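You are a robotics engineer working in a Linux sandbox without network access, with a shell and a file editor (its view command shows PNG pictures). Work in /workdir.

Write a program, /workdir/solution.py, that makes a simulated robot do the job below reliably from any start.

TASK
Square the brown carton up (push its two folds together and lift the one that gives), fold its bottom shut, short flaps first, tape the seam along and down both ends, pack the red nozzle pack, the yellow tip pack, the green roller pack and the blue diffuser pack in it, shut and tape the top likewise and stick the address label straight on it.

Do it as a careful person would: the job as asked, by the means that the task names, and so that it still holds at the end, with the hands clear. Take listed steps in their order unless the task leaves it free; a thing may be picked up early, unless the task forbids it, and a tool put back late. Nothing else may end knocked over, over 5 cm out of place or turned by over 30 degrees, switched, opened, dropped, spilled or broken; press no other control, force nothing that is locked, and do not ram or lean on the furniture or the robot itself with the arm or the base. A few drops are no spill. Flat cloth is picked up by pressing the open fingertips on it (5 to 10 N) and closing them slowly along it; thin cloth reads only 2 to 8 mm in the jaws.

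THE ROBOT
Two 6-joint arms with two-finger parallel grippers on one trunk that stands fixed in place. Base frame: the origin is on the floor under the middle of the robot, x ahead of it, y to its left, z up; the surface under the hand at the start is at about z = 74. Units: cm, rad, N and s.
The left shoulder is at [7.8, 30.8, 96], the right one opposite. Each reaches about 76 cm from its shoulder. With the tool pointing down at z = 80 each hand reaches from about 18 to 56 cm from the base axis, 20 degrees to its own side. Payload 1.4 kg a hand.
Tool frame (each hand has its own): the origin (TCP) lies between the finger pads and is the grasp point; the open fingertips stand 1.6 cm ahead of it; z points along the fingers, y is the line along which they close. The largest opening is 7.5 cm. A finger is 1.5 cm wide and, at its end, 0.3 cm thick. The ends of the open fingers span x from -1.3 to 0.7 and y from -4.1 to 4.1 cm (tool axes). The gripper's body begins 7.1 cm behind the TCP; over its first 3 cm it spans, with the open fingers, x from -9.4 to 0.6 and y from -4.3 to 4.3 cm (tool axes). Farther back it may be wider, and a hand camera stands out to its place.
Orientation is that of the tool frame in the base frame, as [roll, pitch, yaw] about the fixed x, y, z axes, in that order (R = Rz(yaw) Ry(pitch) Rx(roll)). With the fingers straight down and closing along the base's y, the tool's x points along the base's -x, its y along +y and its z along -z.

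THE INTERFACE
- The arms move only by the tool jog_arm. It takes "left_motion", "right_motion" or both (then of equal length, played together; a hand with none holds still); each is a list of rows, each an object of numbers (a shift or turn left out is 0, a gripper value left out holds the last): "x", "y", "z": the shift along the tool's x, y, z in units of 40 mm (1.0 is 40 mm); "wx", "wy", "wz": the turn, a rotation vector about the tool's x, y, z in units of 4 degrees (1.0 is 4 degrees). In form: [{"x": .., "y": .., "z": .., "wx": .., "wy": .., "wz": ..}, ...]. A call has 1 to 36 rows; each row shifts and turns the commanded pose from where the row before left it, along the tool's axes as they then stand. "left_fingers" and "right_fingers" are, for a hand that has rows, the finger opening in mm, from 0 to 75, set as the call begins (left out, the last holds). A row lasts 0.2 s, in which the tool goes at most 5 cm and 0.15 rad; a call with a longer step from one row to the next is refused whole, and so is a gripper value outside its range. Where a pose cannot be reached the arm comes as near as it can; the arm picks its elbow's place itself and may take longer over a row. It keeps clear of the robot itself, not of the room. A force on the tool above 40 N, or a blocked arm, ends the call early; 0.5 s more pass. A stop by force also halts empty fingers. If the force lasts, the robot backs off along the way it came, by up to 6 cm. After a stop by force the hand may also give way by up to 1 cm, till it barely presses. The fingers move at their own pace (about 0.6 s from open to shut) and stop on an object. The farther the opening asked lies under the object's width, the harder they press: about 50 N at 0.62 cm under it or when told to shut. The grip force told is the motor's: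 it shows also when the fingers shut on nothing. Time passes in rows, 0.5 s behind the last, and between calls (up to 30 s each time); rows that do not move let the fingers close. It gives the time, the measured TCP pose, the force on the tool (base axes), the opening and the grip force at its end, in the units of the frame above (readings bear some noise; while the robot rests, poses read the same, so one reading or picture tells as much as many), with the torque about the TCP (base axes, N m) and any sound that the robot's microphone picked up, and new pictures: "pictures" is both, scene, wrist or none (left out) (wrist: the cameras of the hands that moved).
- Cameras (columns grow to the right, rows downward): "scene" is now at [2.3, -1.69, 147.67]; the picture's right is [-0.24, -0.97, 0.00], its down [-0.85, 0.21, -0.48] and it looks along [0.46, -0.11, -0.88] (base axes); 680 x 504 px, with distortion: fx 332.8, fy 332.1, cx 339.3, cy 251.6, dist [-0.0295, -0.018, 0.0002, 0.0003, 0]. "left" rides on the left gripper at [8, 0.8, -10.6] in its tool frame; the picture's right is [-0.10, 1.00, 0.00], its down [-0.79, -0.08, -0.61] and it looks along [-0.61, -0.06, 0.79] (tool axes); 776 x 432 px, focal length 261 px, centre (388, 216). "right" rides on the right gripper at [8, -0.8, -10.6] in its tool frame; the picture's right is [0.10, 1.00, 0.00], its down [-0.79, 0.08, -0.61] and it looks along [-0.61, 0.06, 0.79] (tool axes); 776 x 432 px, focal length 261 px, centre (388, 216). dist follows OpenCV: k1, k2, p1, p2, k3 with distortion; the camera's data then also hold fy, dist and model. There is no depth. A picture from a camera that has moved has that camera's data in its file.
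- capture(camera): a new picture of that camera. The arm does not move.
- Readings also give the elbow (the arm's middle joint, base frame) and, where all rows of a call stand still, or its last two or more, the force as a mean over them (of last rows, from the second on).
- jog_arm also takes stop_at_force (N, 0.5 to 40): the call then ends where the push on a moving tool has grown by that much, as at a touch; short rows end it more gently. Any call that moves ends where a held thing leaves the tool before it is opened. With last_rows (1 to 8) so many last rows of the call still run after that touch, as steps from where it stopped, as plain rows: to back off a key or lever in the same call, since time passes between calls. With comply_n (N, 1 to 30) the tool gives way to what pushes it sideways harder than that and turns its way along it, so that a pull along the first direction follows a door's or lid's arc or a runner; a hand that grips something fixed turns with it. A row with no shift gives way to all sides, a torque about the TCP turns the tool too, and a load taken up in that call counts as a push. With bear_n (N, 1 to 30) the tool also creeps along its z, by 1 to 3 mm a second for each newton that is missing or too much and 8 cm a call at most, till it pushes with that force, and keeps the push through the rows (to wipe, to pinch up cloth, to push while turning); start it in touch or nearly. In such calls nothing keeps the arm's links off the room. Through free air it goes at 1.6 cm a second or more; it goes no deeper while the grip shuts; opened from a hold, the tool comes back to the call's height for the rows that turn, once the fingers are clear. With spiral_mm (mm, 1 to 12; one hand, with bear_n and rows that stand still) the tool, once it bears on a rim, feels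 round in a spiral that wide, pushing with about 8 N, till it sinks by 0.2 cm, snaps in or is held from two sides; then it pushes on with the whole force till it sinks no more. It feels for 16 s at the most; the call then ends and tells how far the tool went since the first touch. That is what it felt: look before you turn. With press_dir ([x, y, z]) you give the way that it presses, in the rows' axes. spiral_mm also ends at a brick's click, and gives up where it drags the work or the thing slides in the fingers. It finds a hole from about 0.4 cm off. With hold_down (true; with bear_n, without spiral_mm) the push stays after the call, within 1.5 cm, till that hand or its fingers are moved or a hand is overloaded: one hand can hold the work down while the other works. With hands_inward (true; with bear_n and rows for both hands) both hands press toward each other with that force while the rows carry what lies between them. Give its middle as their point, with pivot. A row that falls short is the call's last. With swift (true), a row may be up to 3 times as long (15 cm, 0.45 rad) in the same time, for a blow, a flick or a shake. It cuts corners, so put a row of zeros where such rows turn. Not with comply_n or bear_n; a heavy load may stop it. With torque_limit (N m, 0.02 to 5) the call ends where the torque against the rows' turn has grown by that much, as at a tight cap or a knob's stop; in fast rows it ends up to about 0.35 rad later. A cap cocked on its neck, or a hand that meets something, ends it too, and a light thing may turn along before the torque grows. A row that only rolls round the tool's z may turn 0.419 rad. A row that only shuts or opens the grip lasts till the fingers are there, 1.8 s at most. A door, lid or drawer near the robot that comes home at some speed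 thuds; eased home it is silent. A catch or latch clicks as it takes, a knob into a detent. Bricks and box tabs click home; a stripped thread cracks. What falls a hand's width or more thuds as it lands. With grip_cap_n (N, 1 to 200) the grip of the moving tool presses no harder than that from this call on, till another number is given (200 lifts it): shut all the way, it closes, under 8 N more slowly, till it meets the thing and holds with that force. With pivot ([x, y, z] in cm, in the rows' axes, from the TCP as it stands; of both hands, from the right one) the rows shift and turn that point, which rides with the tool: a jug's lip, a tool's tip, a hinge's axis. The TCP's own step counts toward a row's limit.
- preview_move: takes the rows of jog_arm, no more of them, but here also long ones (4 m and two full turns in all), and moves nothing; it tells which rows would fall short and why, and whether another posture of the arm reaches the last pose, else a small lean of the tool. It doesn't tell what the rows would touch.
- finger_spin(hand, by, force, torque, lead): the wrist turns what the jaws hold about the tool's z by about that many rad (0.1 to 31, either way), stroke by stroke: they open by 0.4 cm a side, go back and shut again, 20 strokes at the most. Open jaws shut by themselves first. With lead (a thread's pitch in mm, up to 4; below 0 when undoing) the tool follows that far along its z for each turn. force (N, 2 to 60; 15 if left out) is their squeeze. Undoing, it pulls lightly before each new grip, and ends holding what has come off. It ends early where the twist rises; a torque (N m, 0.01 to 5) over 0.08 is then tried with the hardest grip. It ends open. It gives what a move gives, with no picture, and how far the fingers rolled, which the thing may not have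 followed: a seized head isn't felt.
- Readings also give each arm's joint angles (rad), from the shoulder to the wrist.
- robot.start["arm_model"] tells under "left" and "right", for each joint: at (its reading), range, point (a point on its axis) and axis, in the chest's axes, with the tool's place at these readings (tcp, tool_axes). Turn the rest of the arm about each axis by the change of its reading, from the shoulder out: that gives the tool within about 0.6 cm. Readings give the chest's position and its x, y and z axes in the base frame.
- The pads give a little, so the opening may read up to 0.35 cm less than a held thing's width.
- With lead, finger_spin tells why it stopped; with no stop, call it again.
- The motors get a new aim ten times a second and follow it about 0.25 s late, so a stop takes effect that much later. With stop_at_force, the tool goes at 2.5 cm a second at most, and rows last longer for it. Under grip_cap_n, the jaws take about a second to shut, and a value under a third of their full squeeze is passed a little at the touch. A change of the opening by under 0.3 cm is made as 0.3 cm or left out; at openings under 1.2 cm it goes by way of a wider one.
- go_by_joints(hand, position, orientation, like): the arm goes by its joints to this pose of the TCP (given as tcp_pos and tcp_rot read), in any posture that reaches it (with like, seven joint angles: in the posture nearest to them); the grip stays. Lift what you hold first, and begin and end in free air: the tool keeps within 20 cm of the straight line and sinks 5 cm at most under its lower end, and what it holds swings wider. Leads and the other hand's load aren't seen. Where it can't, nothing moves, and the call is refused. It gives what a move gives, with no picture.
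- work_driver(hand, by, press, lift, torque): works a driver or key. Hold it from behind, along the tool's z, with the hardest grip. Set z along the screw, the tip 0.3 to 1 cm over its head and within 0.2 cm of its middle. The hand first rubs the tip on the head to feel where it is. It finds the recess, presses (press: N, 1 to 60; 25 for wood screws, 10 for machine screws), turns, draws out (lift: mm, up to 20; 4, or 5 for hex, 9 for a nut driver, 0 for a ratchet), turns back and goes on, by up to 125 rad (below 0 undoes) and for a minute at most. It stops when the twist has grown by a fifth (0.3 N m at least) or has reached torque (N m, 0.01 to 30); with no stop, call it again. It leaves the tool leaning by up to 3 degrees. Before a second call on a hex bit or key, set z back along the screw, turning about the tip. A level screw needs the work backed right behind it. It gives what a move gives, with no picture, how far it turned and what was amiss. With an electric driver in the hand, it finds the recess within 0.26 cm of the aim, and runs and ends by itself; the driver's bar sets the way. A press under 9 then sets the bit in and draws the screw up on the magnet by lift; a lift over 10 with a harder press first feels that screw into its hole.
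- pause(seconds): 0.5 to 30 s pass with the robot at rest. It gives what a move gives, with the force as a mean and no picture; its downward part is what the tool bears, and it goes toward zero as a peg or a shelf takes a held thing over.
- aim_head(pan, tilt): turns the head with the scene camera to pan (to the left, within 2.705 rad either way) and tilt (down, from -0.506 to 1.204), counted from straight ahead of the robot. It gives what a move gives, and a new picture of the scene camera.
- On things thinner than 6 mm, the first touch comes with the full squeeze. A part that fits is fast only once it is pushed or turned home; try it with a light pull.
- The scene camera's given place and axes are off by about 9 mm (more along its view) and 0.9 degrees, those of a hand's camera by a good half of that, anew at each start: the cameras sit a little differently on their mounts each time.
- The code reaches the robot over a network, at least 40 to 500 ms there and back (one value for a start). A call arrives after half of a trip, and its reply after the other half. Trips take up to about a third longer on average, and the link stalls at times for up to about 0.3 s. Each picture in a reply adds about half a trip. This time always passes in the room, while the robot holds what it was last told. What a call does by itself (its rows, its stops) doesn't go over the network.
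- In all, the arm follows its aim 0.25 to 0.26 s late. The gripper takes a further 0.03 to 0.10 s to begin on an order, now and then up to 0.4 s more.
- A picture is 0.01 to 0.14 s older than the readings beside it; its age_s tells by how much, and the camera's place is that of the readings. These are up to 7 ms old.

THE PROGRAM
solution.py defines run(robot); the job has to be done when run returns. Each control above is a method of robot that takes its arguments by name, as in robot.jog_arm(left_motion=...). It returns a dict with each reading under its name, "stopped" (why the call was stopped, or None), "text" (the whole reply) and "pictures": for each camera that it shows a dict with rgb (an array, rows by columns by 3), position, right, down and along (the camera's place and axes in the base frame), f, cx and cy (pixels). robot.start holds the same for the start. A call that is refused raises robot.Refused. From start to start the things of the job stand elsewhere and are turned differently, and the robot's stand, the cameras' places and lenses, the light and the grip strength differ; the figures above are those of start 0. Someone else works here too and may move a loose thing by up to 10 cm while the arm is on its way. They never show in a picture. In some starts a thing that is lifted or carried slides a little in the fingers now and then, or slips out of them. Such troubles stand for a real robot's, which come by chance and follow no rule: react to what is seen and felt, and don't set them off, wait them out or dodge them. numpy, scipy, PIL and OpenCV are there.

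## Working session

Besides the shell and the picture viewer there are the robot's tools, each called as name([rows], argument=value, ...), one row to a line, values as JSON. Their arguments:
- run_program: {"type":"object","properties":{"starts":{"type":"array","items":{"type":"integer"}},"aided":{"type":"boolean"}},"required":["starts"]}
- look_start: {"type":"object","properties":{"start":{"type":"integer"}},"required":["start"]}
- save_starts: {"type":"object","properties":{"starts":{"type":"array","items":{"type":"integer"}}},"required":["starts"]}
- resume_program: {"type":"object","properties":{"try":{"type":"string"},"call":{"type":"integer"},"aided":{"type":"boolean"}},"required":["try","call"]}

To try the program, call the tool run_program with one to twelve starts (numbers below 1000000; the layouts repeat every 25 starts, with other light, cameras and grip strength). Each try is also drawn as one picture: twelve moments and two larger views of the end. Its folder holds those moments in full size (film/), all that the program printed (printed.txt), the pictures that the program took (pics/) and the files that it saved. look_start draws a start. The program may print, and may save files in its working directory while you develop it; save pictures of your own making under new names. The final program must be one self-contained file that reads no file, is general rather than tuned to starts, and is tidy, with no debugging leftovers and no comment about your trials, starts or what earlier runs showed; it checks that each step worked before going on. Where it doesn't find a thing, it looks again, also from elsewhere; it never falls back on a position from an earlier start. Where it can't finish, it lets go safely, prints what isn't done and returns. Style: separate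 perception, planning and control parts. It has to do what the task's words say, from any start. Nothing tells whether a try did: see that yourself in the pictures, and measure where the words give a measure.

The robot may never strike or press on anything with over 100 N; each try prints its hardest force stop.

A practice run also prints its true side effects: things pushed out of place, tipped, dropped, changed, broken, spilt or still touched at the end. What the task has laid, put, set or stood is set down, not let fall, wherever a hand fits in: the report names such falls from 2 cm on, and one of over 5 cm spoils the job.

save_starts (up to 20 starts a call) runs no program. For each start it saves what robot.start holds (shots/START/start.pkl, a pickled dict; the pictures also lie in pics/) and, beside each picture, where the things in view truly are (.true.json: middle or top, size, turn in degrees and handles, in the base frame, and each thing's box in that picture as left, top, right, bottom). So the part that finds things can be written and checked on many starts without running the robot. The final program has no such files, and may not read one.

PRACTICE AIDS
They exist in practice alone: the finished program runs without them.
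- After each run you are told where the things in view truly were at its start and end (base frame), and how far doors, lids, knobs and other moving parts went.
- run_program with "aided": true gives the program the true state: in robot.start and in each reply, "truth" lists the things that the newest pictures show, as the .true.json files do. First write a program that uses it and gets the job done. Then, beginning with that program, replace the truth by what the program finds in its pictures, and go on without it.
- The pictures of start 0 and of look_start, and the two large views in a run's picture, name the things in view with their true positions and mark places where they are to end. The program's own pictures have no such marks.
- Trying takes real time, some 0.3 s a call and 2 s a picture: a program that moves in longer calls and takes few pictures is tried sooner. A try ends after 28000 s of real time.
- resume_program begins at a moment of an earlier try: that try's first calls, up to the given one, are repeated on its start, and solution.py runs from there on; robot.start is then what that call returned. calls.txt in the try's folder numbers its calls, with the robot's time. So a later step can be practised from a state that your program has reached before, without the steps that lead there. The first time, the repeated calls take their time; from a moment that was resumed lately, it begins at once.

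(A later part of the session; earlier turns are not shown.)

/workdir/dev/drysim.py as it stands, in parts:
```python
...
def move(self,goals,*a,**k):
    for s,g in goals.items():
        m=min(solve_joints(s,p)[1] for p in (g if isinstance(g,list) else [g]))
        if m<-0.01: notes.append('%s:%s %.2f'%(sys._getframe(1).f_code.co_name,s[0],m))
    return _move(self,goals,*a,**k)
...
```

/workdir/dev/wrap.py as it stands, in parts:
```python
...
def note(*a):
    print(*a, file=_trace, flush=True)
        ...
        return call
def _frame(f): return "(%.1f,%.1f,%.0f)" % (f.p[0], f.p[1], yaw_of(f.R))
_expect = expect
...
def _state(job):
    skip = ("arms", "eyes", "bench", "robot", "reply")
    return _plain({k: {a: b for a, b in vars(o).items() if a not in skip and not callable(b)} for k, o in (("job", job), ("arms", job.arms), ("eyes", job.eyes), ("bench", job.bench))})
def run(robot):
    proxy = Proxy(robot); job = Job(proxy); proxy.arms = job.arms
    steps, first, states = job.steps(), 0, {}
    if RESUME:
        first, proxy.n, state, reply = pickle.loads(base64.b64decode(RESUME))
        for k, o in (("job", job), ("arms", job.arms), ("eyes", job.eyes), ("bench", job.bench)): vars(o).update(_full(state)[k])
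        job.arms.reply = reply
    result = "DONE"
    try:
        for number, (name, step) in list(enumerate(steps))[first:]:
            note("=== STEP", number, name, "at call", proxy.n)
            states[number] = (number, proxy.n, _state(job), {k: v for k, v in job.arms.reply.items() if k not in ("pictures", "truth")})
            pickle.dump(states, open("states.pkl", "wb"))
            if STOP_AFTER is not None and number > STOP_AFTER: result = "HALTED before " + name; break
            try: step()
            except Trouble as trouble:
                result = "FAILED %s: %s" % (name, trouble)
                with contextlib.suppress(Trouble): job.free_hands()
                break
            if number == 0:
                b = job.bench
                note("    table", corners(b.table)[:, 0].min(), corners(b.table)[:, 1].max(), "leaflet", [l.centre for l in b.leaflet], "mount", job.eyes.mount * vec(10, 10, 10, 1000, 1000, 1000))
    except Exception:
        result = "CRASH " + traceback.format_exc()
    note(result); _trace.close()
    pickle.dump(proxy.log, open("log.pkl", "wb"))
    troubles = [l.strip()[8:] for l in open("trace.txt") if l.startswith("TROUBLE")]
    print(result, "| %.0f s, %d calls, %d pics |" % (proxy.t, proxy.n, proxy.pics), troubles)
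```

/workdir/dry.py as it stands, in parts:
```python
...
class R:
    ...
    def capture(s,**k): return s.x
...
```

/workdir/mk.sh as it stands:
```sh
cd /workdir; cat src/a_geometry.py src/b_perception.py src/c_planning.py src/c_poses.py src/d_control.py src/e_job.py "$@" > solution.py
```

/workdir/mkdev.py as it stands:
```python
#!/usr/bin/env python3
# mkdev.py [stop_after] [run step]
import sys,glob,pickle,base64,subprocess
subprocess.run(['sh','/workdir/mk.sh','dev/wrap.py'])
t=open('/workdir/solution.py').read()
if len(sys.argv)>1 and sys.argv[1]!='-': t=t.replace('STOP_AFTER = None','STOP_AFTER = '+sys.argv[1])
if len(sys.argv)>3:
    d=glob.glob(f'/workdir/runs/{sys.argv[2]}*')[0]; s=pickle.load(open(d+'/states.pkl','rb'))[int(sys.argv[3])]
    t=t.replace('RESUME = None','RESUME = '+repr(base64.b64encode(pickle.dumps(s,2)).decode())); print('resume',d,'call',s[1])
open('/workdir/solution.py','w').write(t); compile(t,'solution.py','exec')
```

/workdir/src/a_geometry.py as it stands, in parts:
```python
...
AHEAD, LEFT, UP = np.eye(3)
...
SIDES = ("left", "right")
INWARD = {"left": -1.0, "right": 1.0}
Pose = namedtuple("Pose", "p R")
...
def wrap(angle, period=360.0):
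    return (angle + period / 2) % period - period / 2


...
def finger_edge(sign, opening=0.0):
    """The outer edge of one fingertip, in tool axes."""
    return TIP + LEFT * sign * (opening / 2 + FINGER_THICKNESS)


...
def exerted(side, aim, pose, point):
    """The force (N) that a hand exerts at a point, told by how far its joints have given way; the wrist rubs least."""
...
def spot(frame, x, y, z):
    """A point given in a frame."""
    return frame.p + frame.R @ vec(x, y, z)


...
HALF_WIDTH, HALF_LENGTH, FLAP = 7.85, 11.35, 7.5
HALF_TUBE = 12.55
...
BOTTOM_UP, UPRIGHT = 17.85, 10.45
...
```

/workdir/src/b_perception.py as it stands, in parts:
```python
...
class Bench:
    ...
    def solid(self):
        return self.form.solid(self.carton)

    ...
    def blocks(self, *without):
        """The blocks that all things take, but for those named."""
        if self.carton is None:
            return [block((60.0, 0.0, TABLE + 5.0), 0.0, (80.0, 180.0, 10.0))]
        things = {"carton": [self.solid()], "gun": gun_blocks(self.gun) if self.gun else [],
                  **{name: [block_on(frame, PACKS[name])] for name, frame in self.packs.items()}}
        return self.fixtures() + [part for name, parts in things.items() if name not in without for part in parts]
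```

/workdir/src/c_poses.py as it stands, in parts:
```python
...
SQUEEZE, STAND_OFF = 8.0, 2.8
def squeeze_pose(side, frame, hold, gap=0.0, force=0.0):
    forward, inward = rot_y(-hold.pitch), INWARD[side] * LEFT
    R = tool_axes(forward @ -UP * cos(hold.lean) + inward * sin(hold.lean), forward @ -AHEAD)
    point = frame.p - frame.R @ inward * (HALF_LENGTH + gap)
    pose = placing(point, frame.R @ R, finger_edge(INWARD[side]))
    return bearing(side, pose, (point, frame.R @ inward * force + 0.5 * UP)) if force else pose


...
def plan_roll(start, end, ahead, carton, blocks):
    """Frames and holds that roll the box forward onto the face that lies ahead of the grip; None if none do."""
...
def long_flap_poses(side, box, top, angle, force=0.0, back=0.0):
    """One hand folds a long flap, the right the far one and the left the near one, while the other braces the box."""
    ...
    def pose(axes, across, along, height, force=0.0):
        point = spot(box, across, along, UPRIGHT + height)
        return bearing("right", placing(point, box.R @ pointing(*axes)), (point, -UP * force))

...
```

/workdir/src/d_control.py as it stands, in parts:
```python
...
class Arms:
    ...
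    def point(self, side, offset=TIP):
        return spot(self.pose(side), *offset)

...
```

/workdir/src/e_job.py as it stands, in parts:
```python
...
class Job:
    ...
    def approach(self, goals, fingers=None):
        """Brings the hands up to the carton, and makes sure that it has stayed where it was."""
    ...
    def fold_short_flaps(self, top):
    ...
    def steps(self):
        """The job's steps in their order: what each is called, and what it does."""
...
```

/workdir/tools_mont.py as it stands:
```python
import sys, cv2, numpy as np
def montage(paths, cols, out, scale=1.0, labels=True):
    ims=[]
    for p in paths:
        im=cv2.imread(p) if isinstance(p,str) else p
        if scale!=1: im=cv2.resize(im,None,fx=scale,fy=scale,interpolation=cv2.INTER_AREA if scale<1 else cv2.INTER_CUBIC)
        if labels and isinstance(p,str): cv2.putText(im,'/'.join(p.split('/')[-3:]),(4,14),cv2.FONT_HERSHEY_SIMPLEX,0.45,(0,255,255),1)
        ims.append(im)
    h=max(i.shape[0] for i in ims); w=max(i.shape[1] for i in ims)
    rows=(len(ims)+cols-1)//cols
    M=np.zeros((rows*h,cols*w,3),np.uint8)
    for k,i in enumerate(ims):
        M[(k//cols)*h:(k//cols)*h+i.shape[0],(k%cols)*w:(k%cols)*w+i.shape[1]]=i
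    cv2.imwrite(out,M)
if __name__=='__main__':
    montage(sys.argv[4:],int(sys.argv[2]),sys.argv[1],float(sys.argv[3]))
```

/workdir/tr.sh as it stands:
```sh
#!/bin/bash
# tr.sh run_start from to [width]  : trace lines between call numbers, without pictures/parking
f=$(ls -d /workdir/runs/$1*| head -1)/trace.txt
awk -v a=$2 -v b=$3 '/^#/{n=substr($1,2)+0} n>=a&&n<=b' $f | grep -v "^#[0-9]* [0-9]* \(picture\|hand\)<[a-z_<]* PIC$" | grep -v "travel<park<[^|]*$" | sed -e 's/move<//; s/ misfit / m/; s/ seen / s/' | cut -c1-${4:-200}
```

```bash
cd /workdir; grep -n "===" runs/075_start5/trace.txt | cut -c1-80; ./tr.sh 075_start5 44 110 190 | grep -v "find_pack\|find_gun\|find_label"
```

```text
1:=== STEP 0 finding the things at call 0
20:=== STEP 1 squaring the carton up at call 10
66:=== STEP 2 standing it bottom up at call 49
75:=== STEP 3 folding its bottom shut at call 55
130:=== STEP 4 taping its bottom at call 92
#44 85 open_out<square_up L[38.4 9. 75.5] F[-2 11 8] g0.0 R[36.9 -28.8 82.5] F[0 -12 2] g0.6 | C=[39.2 -2.2 76.2],-93,t10
#45 87 open_out<square_up L[38.4 8.8 75.6] F[0 12 8] g0.0 R[36.5 -26.1 84.9] F[0 -9 5] g0.6 | C=[39. -2.6 74.2],-94,t0 | th=42
#46 94 bend_over<open_out<square_up L[39.2 12.4 76.8] F[-1 -2 3] g0.0 R[38.5 -4.8 86.8] F[-3 -3 6] g0.6 | C=[39.7 -2.5 74.8],-93,t3 | red=[40.1 23.8 75.5],-96,t0 | th=135
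#47 114 pause<bend_over<open_out<square_up
#48 118 bend_over<open_out<square_up R[38.1 -22.8 92. ] F[2 1 0] g0.6 | C=[39.8 -2.4 74.2],-93,t0 | th=92
#49 118 picture<scene<find<see_carton PIC | rB=-0 | rT=-0
    find_carton  [39.5 -2.8 -3.5 93.7] m0.02 s0.97
=== STEP 2 standing it bottom up at call 49
#50 123 travel<approach<squeeze_along L[37.1 12.7 82.6] F[1 0 -1] g0.0 R[35.5 -18.4 83. ] F[1 1 -2] g0.0
    find_carton  [39.5 -2.7 -3.2 93.4] m0.02 s0.97
#52 131 squeeze_along<roll_box L[39.8 6. 94.7] F[-4 -1 -1] g0.0 R[39.5 -14.3 94.5] F[-5 2 0] g0.0 | C=[39.2 -6.5 74.2],-94,t0
#53 133 squeeze_along<roll_box L[43. 5.5 91.2] F[-3 0 0] g0.0 R[43. -14.3 91.1] F[-4 1 0] g0.0
#54 135 squeeze_along<roll_box L[43.4 11.2 89.8] F[5 0 1] g0.0 R[42.9 -19.4 90.5] F[-4 1 2] g0.0 | th=72
    find_carton  [35.  -8.7 -5.9  3.7  1.5 13.7 -1.2] m0.03 s0.95
=== STEP 3 folding its bottom shut at call 55
#56 138 travel<approach<squeeze_along L[36.9 6.2 86.6] F[2 -1 0] g0.0 R[33.6 -24.4 87.1] F[4 -2 -1] g0.0 | C=[39.5 -6.9 74.2],-93,t0
#57 139 settle<approach<squeeze_along L[36.8 6.5 86.9] F[-1 0 -1] g0.0 R[33.5 -24. 87.1] F[0 -1 0] g0.0
    find_carton  [34.3 -8.6 -2.5  8.3  3.6 -7.2 -6.8] m0.05 s0.96
#59 144 squeeze_along<shift_box<fold_short_flaps L[43.4 7.9 87.3] F[-4 8 -1] g0.0 R[43. -16.2 87.4] F[-4 -8 1] g0.0 | C=[47.4 -2.2 74.2],-87,t0 | th=82
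#60 145 squeeze_along<shift_box<fold_short_flaps L[43.3 11.2 86.9] F[1 0 0] g0.0 R[43.2 -19.3 87.4] F[3 0 -1] g0.0
    find_carton  [42.8 -4.   3.3  6.4 17.4 -6.2  2.1] m0.04 s0.94
#62 151 travel<approach<fold_short_flaps L[41.9 11.9 97.3] F[0 0 -1] g0.0 R[43.7 -20. 97.5] F[5 0 2] g0.0
    find_carton  [ 42.8  -3.9   3.3   9.4  16.7 -29.8   2.3] m0.04 s0.95
#64 156 fold_short_flaps<fold L[42.3 3.2 88.8] F[-1 0 2] g0.0 R[42.9 -12.7 88.6] F[0 0 1] g0.0 | C=[47.5 3.3 74.2],-89,t0 | th=54
#65 157 settle<fold_short_flaps<fold L[42. 4.9 87. ] F[1 -2 2] g0.0 R[43.1 -12. 87.2] F[-1 0 1] g0.0 | C=[47.2 6.9 74.2],-92,t0 | th=44
#66 158 settle<fold_short_flaps<fold L[42.2 4.5 87.6] F[3 -2 0] g0.0 R[43.2 -11.6 87.8] F[5 1 -1] g0.0
#67 159 settle<fold_short_flaps<fold L[42.1 3.5 87.9] F[5 -2 0] g0.0 R[43.1 -11.3 88.1] F[1 0 0] g0.0 | th=48
#68 174 pause<fold_short_flaps<fold
#69 178 fold_short_flaps<fold L[42.1 10.1 98.2] F[2 -2 1] g0.0 R[43.5 -18.1 98.7] F[-4 0 -1] g0.0 | th=61
    find_carton  [ 42.5   0.6  -1.4  81.7  93.2 -22.5  11.8] m0.04 s0.94
#71 184 travel<approach<fold_long_flap L[31.1 0.5 91. ] F[0 1 -1] g0.0 R[52.6 -0.1 99. ] F[-2 -1 -1] g0.0
#72 184 settle<approach<fold_long_flap R[53.2 0.1 99. ] F[-4 -2 -2] g0.0
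    find_carton  [43.4  0.8 -2.5 79.7 81.1  8.5 17.7] m0.06 s0.70
#74 191 fold_long_flap<fold L[33.5 0.5 91.2] F[-2 4 0] g0.0 R[40.7 -2.7 87.8] F[1 -1 2] g0.0 | C=[48.3 8.2 74.2],-93,t0 | th=49
#75 198 pause<fold_long_flap<fold
#76 201 fold_long_flap<fold L[31.3 0.6 91. ] F[1 -1 0] g0.0 R[49.9 0.1 98.5] F[-3 -2 -1] g0.0 | th=61
    find_carton  [47.7  1.6 -3.4 72.  60.3  1.1 55.5] m0.08 s0.74
#78 204 travel<approach<fold_long_flap L[36.8 2.5 98.6] F[-1 1 0] g0.0 R[58. 1.1 91.1] F[-9 -3 -1] g0.0
#79 205 settle<approach<fold_long_flap L[36.8 2.5 98.9] F[-1 0 -1] g0.0 R[58.3 0.8 90.8] F[0 0 2] g0.0
    find_carton  [ 43.4   2.1  -3.4 116.2  98.2   6.8  10.5] m0.06 s0.69
TROUBLE the carton has moved @ approach < fold_long_flap
#81 206 free_hands<fold L[36.9 2.4 98.8] F[-2 0 0] g0.0 R[58.1 0.8 91. ] F[-2 -1 0] g0.0
    find_carton  [43.4  2.1 -2.7 85.3 85.8 24.8 13.2] m0.09 s0.95
#86 220 travel<approach<fold_long_flap L[32.6 3.1 98.8] F[-2 3 -2] g0.0 R[53.8 1.3 91.1] F[4 1 0] g0.0
#87 221 settle<approach<fold_long_flap R[53.9 1.4 90.7] F[-1 0 2] g0.0
    find_carton  [ 43.4   2.1  -2.8 102.7 101.2  22.3   9.8] m0.06 s0.61
#89 228 fold_long_flap<fold L[37.4 4.9 89. ] F[-2 2 0] g0.0 R[51.7 1.6 90.6] F[2 0 0] g0.0 | C=[48.4 8.3 74.4],-93,t3 | bB=4
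#90 234 pause<fold_long_flap<fold
#91 237 fold_long_flap<fold L[35.6 2.9 98.3] F[2 0 1] g0.0 R[53.8 1.5 91. ] F[-2 0 0] g0.0 | C=[48.4 8.3 74.2],-93,t0
    find_carton  [44.1  2.7  3.8 89.6 78.  29.7 56.5] m0.11 s0.70
=== STEP 4 taping its bottom at call 92
#93 244 travel<approach<squeeze_along L[43.7 18.1 87.1] F[-5 -1 0] g0.0 R[43.8 -12.6 86.7] F[-1 0 1] g0.0
    find_carton  [ 45.1   2.6   6.6 100.8 100.9  36.8  63.2] m0.18 s0.98
    find_carton  [ 43.4   1.7  -3.1 112.  120.4  69.3  13.3] m0.08 s0.95
TROUBLE the carton has moved @ approach < squeeze_along
#96 247 free_hands L[43.8 18. 87.2] F[0 0 0] g0.0 R[43.8 -12.6 86.8] F[0 0 -3] g0.0
    find_carton  [45.1  2.5  6.  98.8 98.  42.1 62.8] m0.18 s0.98
    find_carton  [ 45.3   2.2   7.2  98.7 110.3  37.8  64.4] m0.18 s0.97
    find_carton  [ 43.5   2.5  -2.1 107.1  92.7  36.8  14.5] m0.09 s0.95
#103 261 travel<approach<squeeze_along L[44.4 17.5 87. ] F[-2 0 -1] g0.0 R[41.6 -12.7 86.8] F[0 1 1] g0.0
#104 262 settle<approach<squeeze_along L[44.3 17.9 87. ] F[-6 -1 0] g0.0 R[41.5 -12.6 86.2] F[0 -1 -1] g0.0
#105 263 settle<approach<squeeze_along R[42. -12.6 86.4] F[-1 -1 -2] g0.0
    find_carton  [45.4  2.6  7.6 95.2 96.1 38.1 61.8] m0.18 s0.98
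    find_carton  [ 43.3   1.7  -3.5 100.5  87.1  66.1  12.4] m0.08 s0.94
#108 273 squeeze_along<shift_box<tape L[34.6 -0.9 87.8] F[-6 7 2] g0.0 R[53.8 -15.6 86.1] F[4 -4 0] g0.0 | C=[41.8 -0.1 74.2],-34,t1
#109 275 squeeze_along<shift_box<tape L[31. 0.7 86.8] F[2 -1 -1] g0.0 R[56.2 -16.6 86.4] F[-9 3 0] g0.0
    find_carton  [42.8 -3.7 42.  43.6 92.9 46.1 80.4] m0.14 s0.91
```

```bash
cd /workdir; grep "===" runs/075_start2/trace.txt | cut -c1-80; ./tr.sh 075_start2 46 125 190 | grep -v "find_pack\|find_gun\|find_label\|settle<"
```

```text
=== STEP 0 finding the things at call 0
=== STEP 1 squaring the carton up at call 10
=== STEP 2 standing it bottom up at call 47
=== STEP 3 folding its bottom shut at call 82
=== STEP 4 taping its bottom at call 105
#46 118 bend_over<open_out<square_up R[41.6 -30.7 92.7] F[-1 1 0] g0.6 | th=89
#47 118 picture<scene<find<see_carton PIC | rB=-0 | rT=-0
    find_carton  [ 41.8 -10.7   1.4  91.5] m0.01 s0.97
=== STEP 2 standing it bottom up at call 47
#48 123 travel<approach<squeeze_along L[37.9 4.5 82.5] F[1 0 -1] g0.0 R[39. -26.4 82.8] F[2 -1 -2] g0.0
    find_carton  [ 41.8 -10.4   1.7  90.1] m0.01 s0.97
#51 132 squeeze_along<roll_box L[41.8 6.6 93.7] F[-1 7 0] g0.0 R[41. -17.1 93.3] F[-4 -6 0] g0.0 | C=[33.4 -4.7 91.7],-98,t105 | th=99
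#52 134 squeeze_along<roll_box L[43.5 7.3 90.8] F[-4 4 0] g0.0 R[42.5 -15.6 90.8] F[-4 -5 0] g0.0 | C=[33.8 -4.7 89.6],-106,t104 | th=114
#53 136 squeeze_along<roll_box L[43.1 11.1 89.5] F[-1 -1 0] g0.0 R[43.3 -19.4 90. ] F[-7 2 -1] g0.0 | C=[34.2 -2. 86.6],-109,t90 | th=97
    find_carton  [ 42.   -4.5 -19.   -4.8   0.1  22.3   2.7] m0.03 s0.95
TROUBLE the box has not rolled as it should @ roll_box < attempt
#55 137 free_hands L[42.9 11. 89.4] F[4 0 0] g0.0 R[43.3 -19.4 90.1] F[0 0 0] g0.0
    find_carton  [ 46.1  -6.8 -18.3 108.2] m0.07 s0.94
#64 155 travel<approach<squeeze_along L[47.9 9.3 83. ] F[0 0 0] g0.0 R[38. -20.3 83. ] F[2 -1 0] g0.0
    find_carton  [ 46.1  -6.8 -18.9 111.4] m0.05 s0.93
#67 164 squeeze_along<roll_box L[40.9 5.9 94.7] F[4 -1 -1] g0.0 R[40.1 -14.3 94.9] F[-3 0 -2] g0.0 | C=[38.6 -0.6 77.8],-99,t19 | th=65
#68 166 squeeze_along<roll_box L[42.9 5.7 91.3] F[-6 -1 0] g0.0 R[43.1 -13.1 91.7] F[-8 1 -1] g0.0 | C=[39.5 1.7 74.2],-103,t0 | blue=[57.2 10.9 75.5],-18,t0 | th=74
#69 168 squeeze_along<roll_box L[43.1 11.3 89.7] F[-4 0 1] g0.0 R[43.3 -19.2 90. ] F[2 0 1] g0.0 | th=62
    find_carton  [ 32.8  -3.2 -13.9   8.5   4.   34.3 -12.7] m0.04 s0.97
TROUBLE the box has not rolled as it should @ roll_box < attempt
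#71 169 free_hands L[43.1 11.3 89.7] F[0 0 1] g0.0 R[43.3 -19.2 90.1] F[1 1 0] g0.0
    find_carton  [ 39.6   1.5 -13.4  63.3] m0.01 s0.98
#76 178 travel<approach<squeeze_along L[40.1 17.2 83. ] F[0 0 1] g0.0 R[32.7 -13.1 83.1] F[1 -1 4] g0.0 | C=[39.1 1.9 74.2],-105,t0 | th=70
    find_carton  [ 39.3   1.7 -15.7  70.6] m0.01 s0.98
#79 187 squeeze_along<roll_box L[39.4 8.4 93.8] F[-2 7 0] g0.0 R[38.2 -15.5 93.4] F[-3 -6 -2] g0.0 | C=[30.1 -2.9 90.2],-98,t90 | blue=[57.4 11.3 75.5],-22,t0 | th=97
#80 190 squeeze_along<roll_box L[43.6 8. 90. ] F[-7 8 0] g0.0 R[42.7 -15.9 90. ] F[-6 -7 0] g0.0 | C=[34.4 -3.5 86.8],-98,t90
#81 191 squeeze_along<roll_box L[43.2 11.2 89.8] F[3 0 0] g0.0 R[43.4 -19.5 90. ] F[1 0 0] g0.0
    find_carton  [42.7 -4.5 -6.1 -4.3  6.4  3.3  4.1] m0.03 s0.97
=== STEP 3 folding its bottom shut at call 82
#83 197 travel<approach<fold_short_flaps L[44.4 11.2 97.3] F[-2 0 0] g0.0 R[41. -20.4 97.7] F[2 0 0] g0.0
    find_carton  [42.7 -4.5 -6.3 -3.4  5.6  0.1  3.5] m0.03 s0.97
#85 202 fold_short_flaps<fold L[43.1 3.2 87.9] F[0 -3 2] g0.0 R[42. -12.2 88.5] F[1 2 2] g0.0 | lB=156 | rB=145 | th=92
#89 220 pause<fold_short_flaps<fold
#90 224 fold_short_flaps<fold L[44.2 9.7 97.8] F[3 0 0] g0.0 R[41. -18.4 98.2] F[0 0 0] g0.0 | lB=92 | rB=90
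    find_carton  [42.7 -4.4 -7.2 90.5 90.   1.1  2.1] m0.02 s0.97
#92 231 travel<approach<fold_long_flap L[31.4 -3.4 91.1] F[-1 2 0] g0.0 R[53. -6.3 99.1] F[-1 0 0] g0.0
    find_carton  [42.6 -4.3 -7.3 90.  90.   1.6  0.7] m0.01 s0.70
#95 238 fold_long_flap<fold L[33.6 -3.7 91.2] F[-1 0 0] g0.0 R[40.8 -7.4 88.2] F[1 0 2] g0.0 | C=[36.1 -3.5 86.6],-109,t90 | rB=105 | bB=41
#96 245 pause<fold_long_flap<fold
#97 248 fold_long_flap<fold L[31.4 -3.3 90.7] F[1 -1 0] g0.0 R[49.8 -5.8 98.3] F[-4 -2 -1] g0.0 | C=[39.4 -1.9 86.6],-118,t90 | bB=35 | rB=90
    find_carton  [ 47.1  -5.8 -27.1  75.   99.2   0.6  49.7] m0.03 s0.74
#99 252 travel<approach<fold_long_flap L[37.7 -0.7 98.8] F[-1 1 0] g0.0 R[56.2 -10.6 90.9] F[6 2 0] g0.0
    find_carton  [ 46.9  -5.5 -28.   88.3  92.1   2.   51.7] m0.02 s0.75
#102 260 fold_long_flap<fold L[43.3 -3.9 94. ] F[-6 3 13] g0.0 R[54.9 -10. 91.2] F[4 1 0] g0.0 | C=[39.7 -1.8 86.6],-121,t90 | fB=90 | bB=48 | bT=3
#103 266 pause<fold_long_flap<fold
#104 269 fold_long_flap<fold L[40.1 -1.7 98.1] F[3 -1 0] g0.0 R[56.4 -10.7 91. ] F[-1 0 0] g0.0 | C=[40.2 -2.1 86.6],-121,t90 | fB=53 | bB=41
    find_carton  [ 47.3  -5.9 -30.8  91.   93.3  56.6  53. ] m0.02 s0.76
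=== STEP 4 taping its bottom at call 105
#106 278 travel<approach<squeeze_along L[54.4 7.5 87.1] F[-6 1 0] g0.0 R[37.9 -17.6 87.1] F[-1 -1 1] g0.0
#107 278 travel<approach<squeeze_along L[54.4 7.5 87.2] F[-4 0 -1] g0.0 R[38.4 -18.1 86.5] F[-1 1 4] g0.0
    find_carton  [ 47.1  -6.1 -31.   97.8  95.6  53.7  42.8] m0.02 s0.95
#109 286 squeeze_along<shift_box<tape L[37.2 1.2 88.1] F[-4 9 1] g0.0 R[52.2 -16.8 88. ] F[2 -6 3] g0.0 | C=[40.1 -10.8 86.6],-52,t90
#110 288 squeeze_along<shift_box<tape L[34.5 -1. 88. ] F[-7 10 0] g0.0 R[54. -15. 87.8] F[4 -4 3] g0.0 | C=[40.3 -11.8 86.6],-40,t90
#111 291 squeeze_along<shift_box<tape L[30.4 -0.6 86.9] F[0 -1 0] g0.0 R[56.4 -16.1 86.6] F[-6 3 2] g0.0 | C=[40. -12.2 86.6],-38,t90
    find_carton  [44.8 -6.2 53.6 93.2 92.8 49.4 44.3] m0.01 s0.71
#113 300 travel<reach_for_gun<tow_gun L[25.6 46.3 97.9] F[3 1 1] g0.0 R[47.7 -57.4 81.8] F[-5 2 -1] g0.0
#114 301 travel<reach_for_gun<tow_gun L[20.3 50.2 98. ] F[0 0 0] g0.0 R[47.8 -57.3 81.8] F[0 0 0] g0.0
#117 304 tow_gun<take_gun<tape R[48. -57.5 78. ] F[-3 2 1] g6.0
#118 306 grip<tow_gun<take_gun R[47.9 -57.3 78. ] F[0 -1 2] g2.2 | gun=[60.9 -54.3 76.9],4,t0
#119 309 tow_gun<take_gun<tape R[47.2 -61.7 78.2] F[-2 4 1] g2.2 | gun=[57.5 -53. 76.9],31,t0
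#123 314 tow_gun<take_gun<tape R[46.9 -61.6 78.2] F[0 1 0] g2.2
#124 315 grip<tow_gun<take_gun R[46.6 -61.6 78.1] F[-1 1 0] g5.0
#125 316 tow_gun<take_gun<tape R[46.4 -61.5 82.5] F[0 1 -1] g5.0
```

```bash
cd /workdir; for s in 1 3; do grep "===" runs/075_start$s/trace.txt | cut -c1-80 | tail -4; grep -h -A1 "^#.* move<fold_long_flap\|^#.* move<squeeze_along<roll" runs/075_start$s/trace.txt | grep -v "pause\|picture\|^--" | sed 's/move<//' | cut -c1-190; done; grep -n "def long_flap" -A42 dev/s_fold.py | cut -c1-200 | head -90
```

```text
=== STEP 1 squaring the carton up at call 10
=== STEP 2 standing it bottom up at call 58
=== STEP 3 folding its bottom shut at call 65
=== STEP 4 taping its bottom at call 94
#62 154 squeeze_along<roll_box L[42.8 8.1 93. ] F[-5 6 -1] g0.0 R[42.2 -15.6 93.3] F[-4 -7 -2] g0.0 | th=103
#63 156 squeeze_along<roll_box L[44. 7.5 90.7] F[-6 2 0] g0.0 R[43.8 -13. 91.2] F[-7 -3 0] g0.0 | th=125
#64 158 squeeze_along<roll_box L[44.2 12.3 89.7] F[-3 0 0] g0.0 R[44.3 -18.2 90.2] F[-4 1 -1] g0.0 | th=96
#84 210 fold_long_flap<fold L[34.9 -3.5 91.1] F[0 -1 0] g0.0 R[42.5 -6.2 88. ] F[-3 -1 0] g0.0 | C=[37. -3.4 86.6],-99,t90 | rB=98 | bB=40
#86 220 fold_long_flap<fold L[32.9 -3.6 91. ] F[1 0 0] g0.0 R[51.4 -3.9 98.7] F[-4 -1 -2] g0.0 | C=[40.1 -0.9 86.6],-111,t90 | bB=36 | rB=85
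#91 231 fold_long_flap<fold L[44.6 -2.8 93.7] F[0 0 12] g0.0 R[56.4 -7.3 91. ] F[4 1 1] g0.0 | C=[41. -0.6 86.6],-117,t90 | fB=90 | bB=46 | rB=90
#93 240 fold_long_flap<fold L[40.8 -1.1 97.9] F[3 -1 2] g0.0 R[57.9 -7.7 91. ] F[-1 1 0] g0.0 | C=[41.4 -0.9 86.6],-116,t90 | fB=53 | bB=40
=== STEP 2 standing it bottom up at call 57
=== STEP 3 folding its bottom shut at call 63
=== STEP 4 taping its bottom at call 99
=== STEP 5 laying it over at call 182
#60 171 squeeze_along<roll_box L[41. 6.7 93.7] F[-3 8 0] g0.0 R[42.1 -17.6 93.2] F[-6 -8 -1] g0.0 | th=84
#61 174 squeeze_along<roll_box L[42.9 7.8 90.5] F[-6 8 1] g0.0 R[43.4 -16.5 89.6] F[-2 -7 -1] g0.0
#62 176 squeeze_along<roll_box L[43.4 11.1 89.6] F[-4 -1 0] g0.0 R[43.3 -19.5 89.8] F[1 0 -1] g0.0
#77 228 fold_long_flap<fold L[33.3 -4.3 90.8] F[-2 1 -1] g0.0 R[47.9 -3.6 95. ] F[2 -1 11] g0.0 | C=[34.9 -3.6 86.6],-88,t90 | bB=49
#79 239 fold_long_flap<fold L[31.7 -4.4 90.7] F[1 -1 0] g0.0 R[50.7 -3.2 98.4] F[-3 -1 0] g0.0 | C=[33.5 -3.7 86.6],-89,t90 | bB=27
#90 268 fold_long_flap<fold L[33.2 -3.8 91.1] F[1 -1 0] g0.0 R[45.2 -4.8 94. ] F[-2 -3 13] g0.0 | C=[35.5 -3.8 86.6],-89,t90 | bB=90 | bT=4
#92 278 fold_long_flap<fold L[31.3 -3.8 91. ] F[1 -1 0] g0.0 R[50.1 -4.3 98.4] F[-2 0 0] g0.0 | bB=53
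#96 289 fold_long_flap<fold L[39.2 -2.9 93.4] F[-2 1 15] g0.0 R[52.1 -3.9 91.2] F[-1 0 0] g0.0 | C=[35. -3.7 86.6],-91,t90 | fB=90
#98 300 fold_long_flap<fold L[35.2 -3.1 98.3] F[1 -1 0] g0.0 R[53.5 -3.8 90.7] F[-1 0 0] g0.0 | C=[35.7 -4.1 86.6],-92,t90 | fB=53
```

```bash
cd /workdir; grep -n "^def " dev/s_fold.py; sed -n '/^def long3/,/^def [a-z]/p;/^def fold_long/,/^def [a-z]/p' dev/s_fold.py | cut -c1-220 | head -70
```

```text
3:def flaps_line(r, tag):
9:def standing(r):
18:def best_lean(side, box, points, pitch=40, yaw=90):
25:def fold_short(r, top, holds=(3,), over=145):
44:def solid_of(r, top, high=7.5):
49:def fold_one(r, top, s, F=8.0, hold=6):
73:def straddle(r, top, s0=3.0, F=20):
88:def gun_balls():
94:def fetch_gun(r, top):
107:def gun_axes(m, lam):
112:def gun_pose(box, s, z, lam, F=(0, 0), x=0.0):
120:def gun_line(r, box, tag):
128:def read_roller(r):
133:def true_gun(r):
139:def true_roller(r):
144:def gun_line(r, box, tag):
```

```bash
cd /workdir; sed -n 44,72p dev/s_fold.py | cut -c1-240; ./mkdev.py 3 075_start1 3
```

```text
def solid_of(r, top, high=7.5):
    box = standing(r)
    return r.blocks() + [Block(box.p + UP * (top + high) / 2, box.R, vec(7.85, 11.35, (top + high) / 2))]


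def fold_one(r, top, s, F=8.0, hold=6):
    o = SIDES[s == 'left']
    box = standing(r); W = lambda x, y, z: box.p + box.R @ vec(x, y, z)
    D = lambda x, y, z: box.R @ vec(x, y, z)
    m = INWARD[s]
    def tip(a):
        rad = np.interp(a, (45, 90), (5.6, 5.0))
        return W(m * (7.7 - rad * sin(a) + 0.5 * cos(a)), 0.5 * m, top + rad * cos(a) + 0.3 * sin(a))
    R = box.R @ pointing(45, m * 55)
    def pushing(a, f):
        d = np.interp(a, (0, 15, 75, 90), (10, 12, 68, 90))
        return bearing(s, placing(tip(a), R), tip(a), D(-m * cos(d), 0, -sin(d)) * f)
    wall = W(-8.2, -1.0, top - 1.5) if o == 'left' else W(8.8, 1.5, top - 2.0)
    Rb = box.R @ (pointing(55, -35) if o == 'left' else pointing(50, 75))
    brace = lambda f: bearing(o, placing(wall, Rb), wall, D(m * f, 0, 0))
    start = {o: shifted(brace(0), D(-2 * m, 0, 0)), s: shifted(pushing(0, 0), D(m * (2.5 + 0.5 * m), 0, 0.5))}
    for h in (s, o): r.travel(h, start[h], solid_of(r, top, 7.5), 0.0)
    r.settle(start)
    for a, f in ((0, 2), (15, 6 - 0.7 * m), (30, 7.2 - 0.7 * m), (45, F), (60, F), (75, F), (90, 10)):
        r.move({o: brace(0.85 * f * cos(a)), s: pushing(a, f)}, step=0.8); r.snap(show=False); flaps_line(r, '%s a%d' % (s, a))
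    r.pause(hold)
    r.move({s: [pushing(a, 0) for a in (75, 55, 35)] + [shifted(pushing(30, 0), D(m * 1.5, 0, 1.5))], o: start[o]}, step=1.5); r.snap(show=False); flaps_line(r, 'rest')


resume /workdir/runs/075_start1 call 65
```

```bash
cd /workdir; ls -lt --time-style=+%H:%M dev/e*.py dev/s_*.py | awk '{printf "%s %s; ", $6,$7}'; echo; cat dev/s_clamp.py | cut -c1-200 | head -40; grep -l "long" dev/e*.py
```

```text
17:32 dev/e32.py; 17:26 dev/e31.py; 17:21 dev/e30.py; 17:17 dev/s_label.py; 17:17 dev/e29.py; 17:08 dev/e28.py; 16:57 dev/e27.py; 16:57 dev/s_fold.py; 16:57 dev/s_tape.py; 16:57 dev/s_pack.py; 16:45 dev/e26.py; 16:42 dev/s_roll2.py; 16:35 dev/e25.py; 16:27 dev/e22.py; 16:27 dev/s_clamp.py; 16:24 dev/e24.py; 16:22 dev/e23.py; 15:58 dev/e21.py; 15:52 dev/e20.py; 15:46 dev/e19.py; 15:43 dev/e18.py; 15:34 dev/e17.py; 15:15 dev/e16.py; 14:59 dev/s_pinch.py; 14:57 dev/e15.py; 14:53 dev/e14.py; 14:49 dev/e13.py; 14:49 dev/s_roll.py; 14:31 dev/e12.py; 14:22 dev/e11.py; 14:20 dev/e10.py; 14:13 dev/e8.py; 13:48 dev/e9.py; 13:42 dev/e7.py; 13:39 dev/e6.py; 13:35 dev/e5.py; 13:30 dev/e4.py; 13:23 dev/e3.py; 13:12 dev/e2.py; 13:08 dev/e1.py; 


Hold = namedtuple("Hold", "pitch lean")


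def squeeze_pose(side, frame, hold, gap=0.0, force=0.0, load=0.0):
    forward, inward = rot_y(-hold.pitch), INWARD[side] * LEFT
    R = tool_axes(forward @ -UP * cos(hold.lean) + inward * sin(hold.lean), forward @ -AHEAD)
    point = frame.p - frame.R @ inward * (11.35 + gap)
    pose = placing(point, frame.R @ R, vec(0.0, 0.3 * INWARD[side], 1.6))
    return bearing(side, pose, point, frame.R @ inward * force + UP * load) if force else pose


def plan_holds(frames, solid, blocks, F, opening):
    holds = {}
    for s in SIDES:
        best = []; hand = hand_balls(s, opening)
        for lean in (24, 30, 40, 50, 60):
            for pitch in range(-30, 100, 10):
                h = Hold(pitch, lean)
                poses = [squeeze_pose(s, f, h, 0, F) for f in frames] + [squeeze_pose(s, f, h, 3) for f in (frames[0], frames[-1])]
                m = reach_margin(s, *poses)
                if m < -0.3: continue
                balls = arm_balls(s, squeeze_pose(s, frames[0], h), hand)
                room = min([clearance(balls[balls[:, 3] > 0], solid) + 1] + [clearance(arm_balls(s, p, hand), blocks + [TABLE_BLOCK]) for p in poses])
                best.append((round(min(m, 0.2, (room - 1.0) / 10), 3) - 0.0005 * abs(lean - 40) - 0.0001 * abs(pitch - 30), round(m, 2), round(float(room), 1), h))
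        holds[s] = max(best)[-1]
        print(s, max(best))
    return holds


def squeeze_along(r, frames, solid, F=5, watch=False, opening=0.0):
    H = plan_holds(frames, solid, r.blocks(), F, opening)
    at = lambda f, gap, force=0: {s: squeeze_pose(s, f, H[s], gap, force) for s in SIDES}
    for s in SIDES: r.travel(s, at(frames[0], 3)[s], solid + r.blocks(), opening)
    r.settle(at(frames[0], 3))
    r.move(seq([at(frames[0], 0), at(frames[0], -0.4, F)]), step=1, turn=3)
    if watch:
        for f in frames[1:]:
            r.move(at(f, -0.4, F), step=1, turn=3); r.snap(show=False); flaps_line(r, 'sq')
dev/e16.py
dev/e30.py
```

```bash
cd /workdir; python3 - <<'E'
t=open('dev/wrap.py').read()
t=t.replace('''    result = "DONE"
    try:
''','''    result = "DONE"
    def keep(key, number):
        states[key] = (number, proxy.n, _state(job), {k: v for k, v in job.arms.reply.items() if k not in ("pictures", "truth")})
        pickle.dump(states, open("states.pkl", "wb"))
    attempt = job.attempt
    def _attempt(step, *a, **k):
        keep("c%d" % proxy.n, -1); note("--- attempt", step.__name__, "at call", proxy.n); return attempt(step, *a, **k)
    job.attempt = _attempt; steps = job.steps(); job.keep = lambda: (keep("c%d" % proxy.n, -1), note("--- kept at call", proxy.n))
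    if "experiment" in globals(): steps, first = [("experiment", lambda: experiment(job, proxy))], 0
    try:
''').replace('''            states[number] = (number, proxy.n, _state(job), {k: v for k, v in job.arms.reply.items() if k not in ("pictures", "truth")})
            pickle.dump(states, open("states.pkl", "wb"))
''','''            keep(number, number)
''').replace("if number == 0:","if name.startswith('finding'):")
t=t.replace('def _frame(f)','''def true_box(proxy):
    t = proxy.T["C"]; return np.array(t["centre"]), t["yaw"], t["tilt"]
def _frame(f)''')
open('dev/wrap.py','w').write(t)
t=open('mkdev.py').read()
t=t.replace("subprocess.run(['sh','/workdir/mk.sh','dev/wrap.py'])","subprocess.run(['sh','/workdir/mk.sh','dev/wrap.py']+sys.argv[4:])").replace("[int(sys.argv[3])]","[int(sys.argv[3]) if sys.argv[3].isdigit() else sys.argv[3]]").replace("if len(sys.argv)>3:","if len(sys.argv)>3 and sys.argv[2]!='-':")
open('mkdev.py','w').write(t)
E
cat > dev/x1.py <<'E'
def experiment(job, px):
    arms, top = job.arms, BOTTOM_UP
    job.fold_short_flaps(top); job.keep()
    box = job.bench.carton; side = "right"
    job.approach(long_flap_poses(side, box, top, 0, 0.0, 2.5))
    first = 0.7
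    for angle, force in ((0, 2.0), (15, 6.0 - first), (30, 7.2 - first), (45, 8.0), (60, 8.0), (75, 8.0), (90, 10.0)):
        arms.move(long_flap_poses(side, box, top, angle, force), step=0.8)
        px.capture(camera="scene"); px.capture(camera="left")
        note("   a", angle, *[box.R.T @ (arms.point(s) - box.p) - UP * (top - 0.25) for s in SIDES], *[box.R.T @ exerted(s, arms.aim[s], arms.pose(s), arms.point(s)) for s in SIDES], true_box(px), px.T["bB"]["now"])
E
./mkdev.py - 075_start1 3 dev/x1.py
```

```text
resume /workdir/runs/075_start1 call 65
```

resume_program(try="075_start1", call=65, aided=true)

```text
start 1: the program ran to its end; ended at 214 s after 38 calls; force stops 0; side effects: pk carton right bottom is still touched; picture: runs/076_start1/film.png
truly, at the start (base frame, cm): brown carton middle [51.5, -12.5, 74.2], turned -90.0 degrees; red nozzle pack middle [38.6, 6.5, 75.5], turned 79.0 degrees; brown carton inside top [47.0, -12.5, 81.8], turned -90.0 degrees; yellow tip pack middle [55.0, 19.5, 75.4], turned 113.0 degrees; green roller pack middle [53.9, 2.6, 75.6], turned 44.0 degrees; blue diffuser pack middle [39.2, 27.7, 75.5], turned 110.0 degrees; address label middle [69.0, 13.0, 81.5], turned -90.0 degrees; brown carton left bottom flap middle [43.0, -9.0, 74.8], turned to 0.0 degrees (shut 90.0, open 0.0); brown carton front bottom flap middle [42.6, -12.5, 74.2], turned to 0.0 degrees (shut 90.0, open 0.0); brown carton back bottom flap middle [42.6, -27.5, 75.1], turned to 0.0 degrees (shut 90.0, open 0.0); brown carton left wall middle [51.5, -9.0, 74.8], turned to 2.0 degrees (shut 90.0, open 0.0); brown carton back wall middle [51.5, -27.5, 75.1], turned to 178.0 degrees (shut 90.0, open 0.0); brown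 carton left top flap middle [60.0, -9.0, 74.8], turned to 0.0 degrees (shut 90.0, open 0.0); brown carton front top flap middle [60.4, -12.5, 74.2], turned to 0.0 degrees (shut 90.0, open 0.0); brown carton back top flap middle [60.4, -27.5, 75.1], turned to 0.0 degrees (shut 90.0, open 0.0); label feeder middle [71.6, 13.0, 77.7], turned -90.0 degrees
truly, at the end (base frame, cm): brown carton middle [37.3, -3.7, 86.6], turned -103.0 degrees; red nozzle pack middle [48.2, 38.3, 75.5], turned -85.0 degrees; brown carton inside top [44.8, -5.4, 91.1], turned -103.0 degrees; yellow tip pack middle [55.0, 19.5, 75.4], turned 113.0 degrees; address label middle [69.0, 13.0, 81.5], turned -90.0 degrees; brown carton front bottom flap middle [37.2, -3.7, 95.5], turned to -1.5 degrees (shut 90.0, open 0.0); brown carton right bottom flap middle [43.2, -12.6, 91.1], turned to 93.4 degrees (shut 90.0, open 0.0); brown carton left bottom flap middle [46.5, 1.8, 91.3], turned to 90.6 degrees (shut 90.0, open 0.0); brown carton back bottom flap middle [50.0, -6.5, 94.7], turned to 38.9 degrees (shut 90.0, open 0.0); brown carton back wall middle [52.3, -7.1, 86.6], turned to 89.8 degrees (shut 90.0, open 0.0); brown carton right wall middle [42.4, -16.3, 86.6], turned to 90.2 degrees (shut 90.0, open 0.0); brown carton front top flap middle [37.3, -3.7, 77.8], turned to 0.1 degrees (shut 90.0, open 0.0); brown carton left wall middle [47.3, 5.5, 86.6], turned to 90.2 degrees (shut 90.0, open 0.0); label feeder middle [71.6, 13.0, 77.7], turned -90.0 degrees
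truly, parts that move: brown carton left bottom flap turns from 90 (shut) to 0 (open) degrees: 0 at the start, 0 to 152.2 on the way, 90.6 at the end; brown carton front bottom flap turns from 90 (shut) to 0 (open) degrees: 0 at the start, -1.7 to 5.6 on the way, -1.5 at the end; brown carton back bottom flap turns from 90 (shut) to 0 (open) degrees: 0 at the start, -1.5 to 55.5 on the way, 38.9 at the end; brown carton left wall turns from 90 (shut) to 0 (open) degrees: 2 at the start, 2 to 133.3 on the way, 90.2 at the end; brown carton back wall turns from 90 (shut) to 0 (open) degrees: 178 at the start, 46.7 to 178 on the way, 89.8 at the end; brown carton left top flap turns from 90 (shut) to 0 (open) degrees: 0 at the start, 0 to 0 on the way, -0 at the end; brown carton front top flap turns from 90 (shut) to 0 (open) degrees: 0 at the start, -0.7 to 0.4 on the way, 0.1 at the end; brown carton back top flap turns from 90 (shut) to 0 (open) degrees: 0 at the start, 0 to 1.4 on the way, 1.4 at the end
DONE | 213 s, 103 calls, 19 pics | []
```

```bash
cd /workdir; grep "^    a \|kept" runs/076_start1/trace.txt | sed 's/array//; s/  */ /g'; ls runs/076_start1/pics | grep png | tr '\n' ' '; cat sc.py | head -20; ./sc.py 076 scene 3 2 200,90,440,310 4 5 6 7 8 9 2>&1 | tail -1
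```

```text
--- kept at call 80
085_scene.png 087_scene.png 090_scene.png 093_scene.png 101_scene.png 103_scene.png 105_scene.png 106_left.png 108_scene.png 109_left.png 111_scene.png 112_left.png 114_scene.png 115_left.png 117_scene.png 118_left.png 120_scene.png 121_left.png 123_scene.png 124_left.png #!/usr/bin/env python3
# usage: sc.py run cam cols scale x0,y0,x1,y1 [indices...]
import sys,glob,cv2
from tools_mont import montage
d=glob.glob('/workdir/runs/%03d_*'%int(sys.argv[1]))[0]
fs=sorted(glob.glob(d+'/pics/*_%s.png'%sys.argv[2])) if sys.argv[2]!='film' else sorted(glob.glob(d+'/film/*.png'))
if len(sys.argv)>6: fs=[fs[int(i)] for i in sys.argv[6:]]
ims=[]
for f in fs:
    im=cv2.imread(f)
    if sys.argv[2] in('left','right'): im=cv2.rotate(im,cv2.ROTATE_180)
    if sys.argv[5]!='-':
        x0,y0,x1,y1=map(int,sys.argv[5].split(',')); im=im[y0:y1,x0:x1]
    k=float(sys.argv[4]); im=cv2.resize(im,None,fx=k,fy=k,interpolation=cv2.INTER_CUBIC if k>1 else cv2.INTER_AREA)
    cv2.putText(im,f.split('/')[-1][:-4],(4,14),cv2.FONT_HERSHEY_SIMPLEX,0.45,(0,255,255),1); ims.append(im)
montage(ims,int(sys.argv[3]),'/workdir/v/m.png')
```

```bash
cd /workdir; grep " a [0-9]" runs/076_start1/trace.txt | sed 's/array//; s/  */ /g'; ./sc.py 076 scene 3 2 220,90,440,290 6 7 8 9 10 11
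```

```text
 a 0 [-8.4 -1.2 -1.4] [8.6 0.2 5.5] [ 2.4 -1.2 -1.2] [-2.3 0.3 -0.1] (([36.4, -3.2, 86.6]), -93.0, 90) 8.3
 a 15 [-8.3 -1.1 -1.4] [6.6 0.1 5.1] [ 5.1 -1.2 -1. ] [-4.8 0.7 -0.8] (([36.4, -3.3, 86.6]), -93.0, 89) 22.1
 a 30 [-8.3 -1.1 -1.3] [4.9 0.1 4.1] [ 5.4 -1.1 -0.8] [-5.2 0.4 -1.7] (([36.5, -3.3, 86.6]), -93.0, 90) 37.1
 a 45 [-8.3 -1.1 -1.3] [ 3.3 -0.1 2.9] [ 5.2 -1.1 -0.8] [-5.4 0.8 -3.7] (([36.4, -3.3, 86.6]), -93.0, 90) 55.5
 a 60 [-7.6 -1.1 -0.8] [-0.9 -0.5 -0.8] [ 2.8 -1.4 -0.9] [-1. 0.4 -2.2] (([37.3, -3.3, 86.6]), -97.0, 90) 39.3
 a 75 [-7.6 -1.2 -0.9] [-1.6 -1.4 -2.9] [ 0.6 -0.6 -0.3] [ 0.4 0.9 -2.2] (([37.4, -3.4, 86.6]), -103.0, 90) 38.9
 a 90 [-8.1 -1.2 -1.3] [-1.2 -2.1 -4.9] [ 0.2 -0.1 0.1] [ 0.9 0.6 -2.2] (([37.3, -3.7, 86.6]), -103.0, 90) 38.9
```

View /workdir/v/m.png

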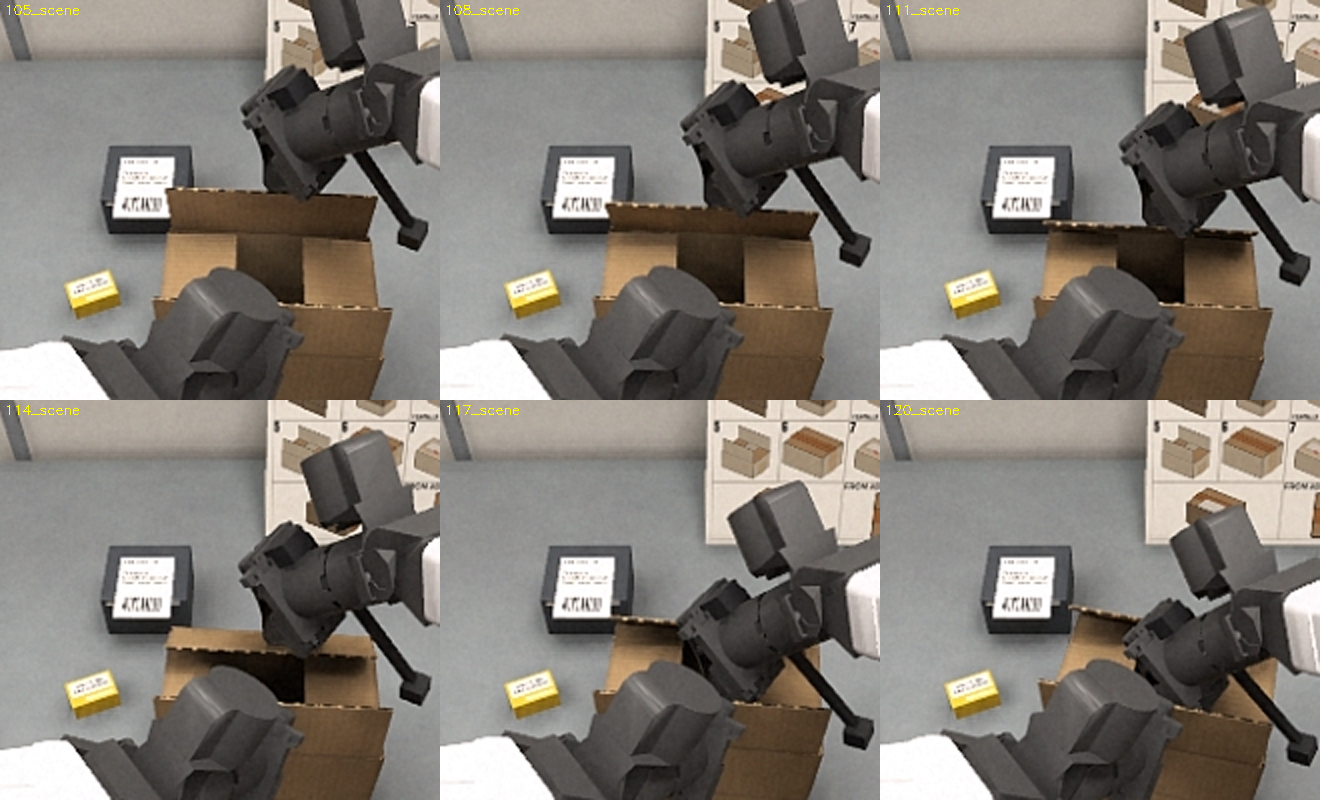

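```bash
cd /workdir; cat > dev/x2.py <<'E'
def experiment(job, px):
    arms, bench = job.arms, job.bench
    grip, ahead = (-2.5, HALF_WIDTH + 0.5), HALF_TUBE + 2.5
    start = Pose(spot(bench.carton, grip[0], 0, grip[1]), bench.carton.R)
    frames, holds = plan_roll(start, job.station, ahead, bench.solid(), bench.blocks("carton")); note("XX", holds)
    def hands(frame, gap, force=0.0):
        return {side: squeeze_pose(side, frame, holds[side], gap, force) for side in SIDES}
    job.approach(hands(frames[0], STAND_OFF))
    for h in [hands(frames[0], 0.0)] + [hands(frame, -0.4, SQUEEZE) for frame in frames[:5]]:
        arms.move(h, step=1.1, turn=3.3); px.capture(camera="scene")
        note("XX", *[arms.point(s, finger_edge(INWARD[s])) for s in SIDES], *[exerted(s, arms.aim[s], arms.pose(s), arms.point(s)) for s in SIDES], true_box(px), px.T["th"]["now"])
E
./mkdev.py - 075_start5 2 dev/x2.py
```

```text
resume /workdir/runs/075_start5 call 49
```

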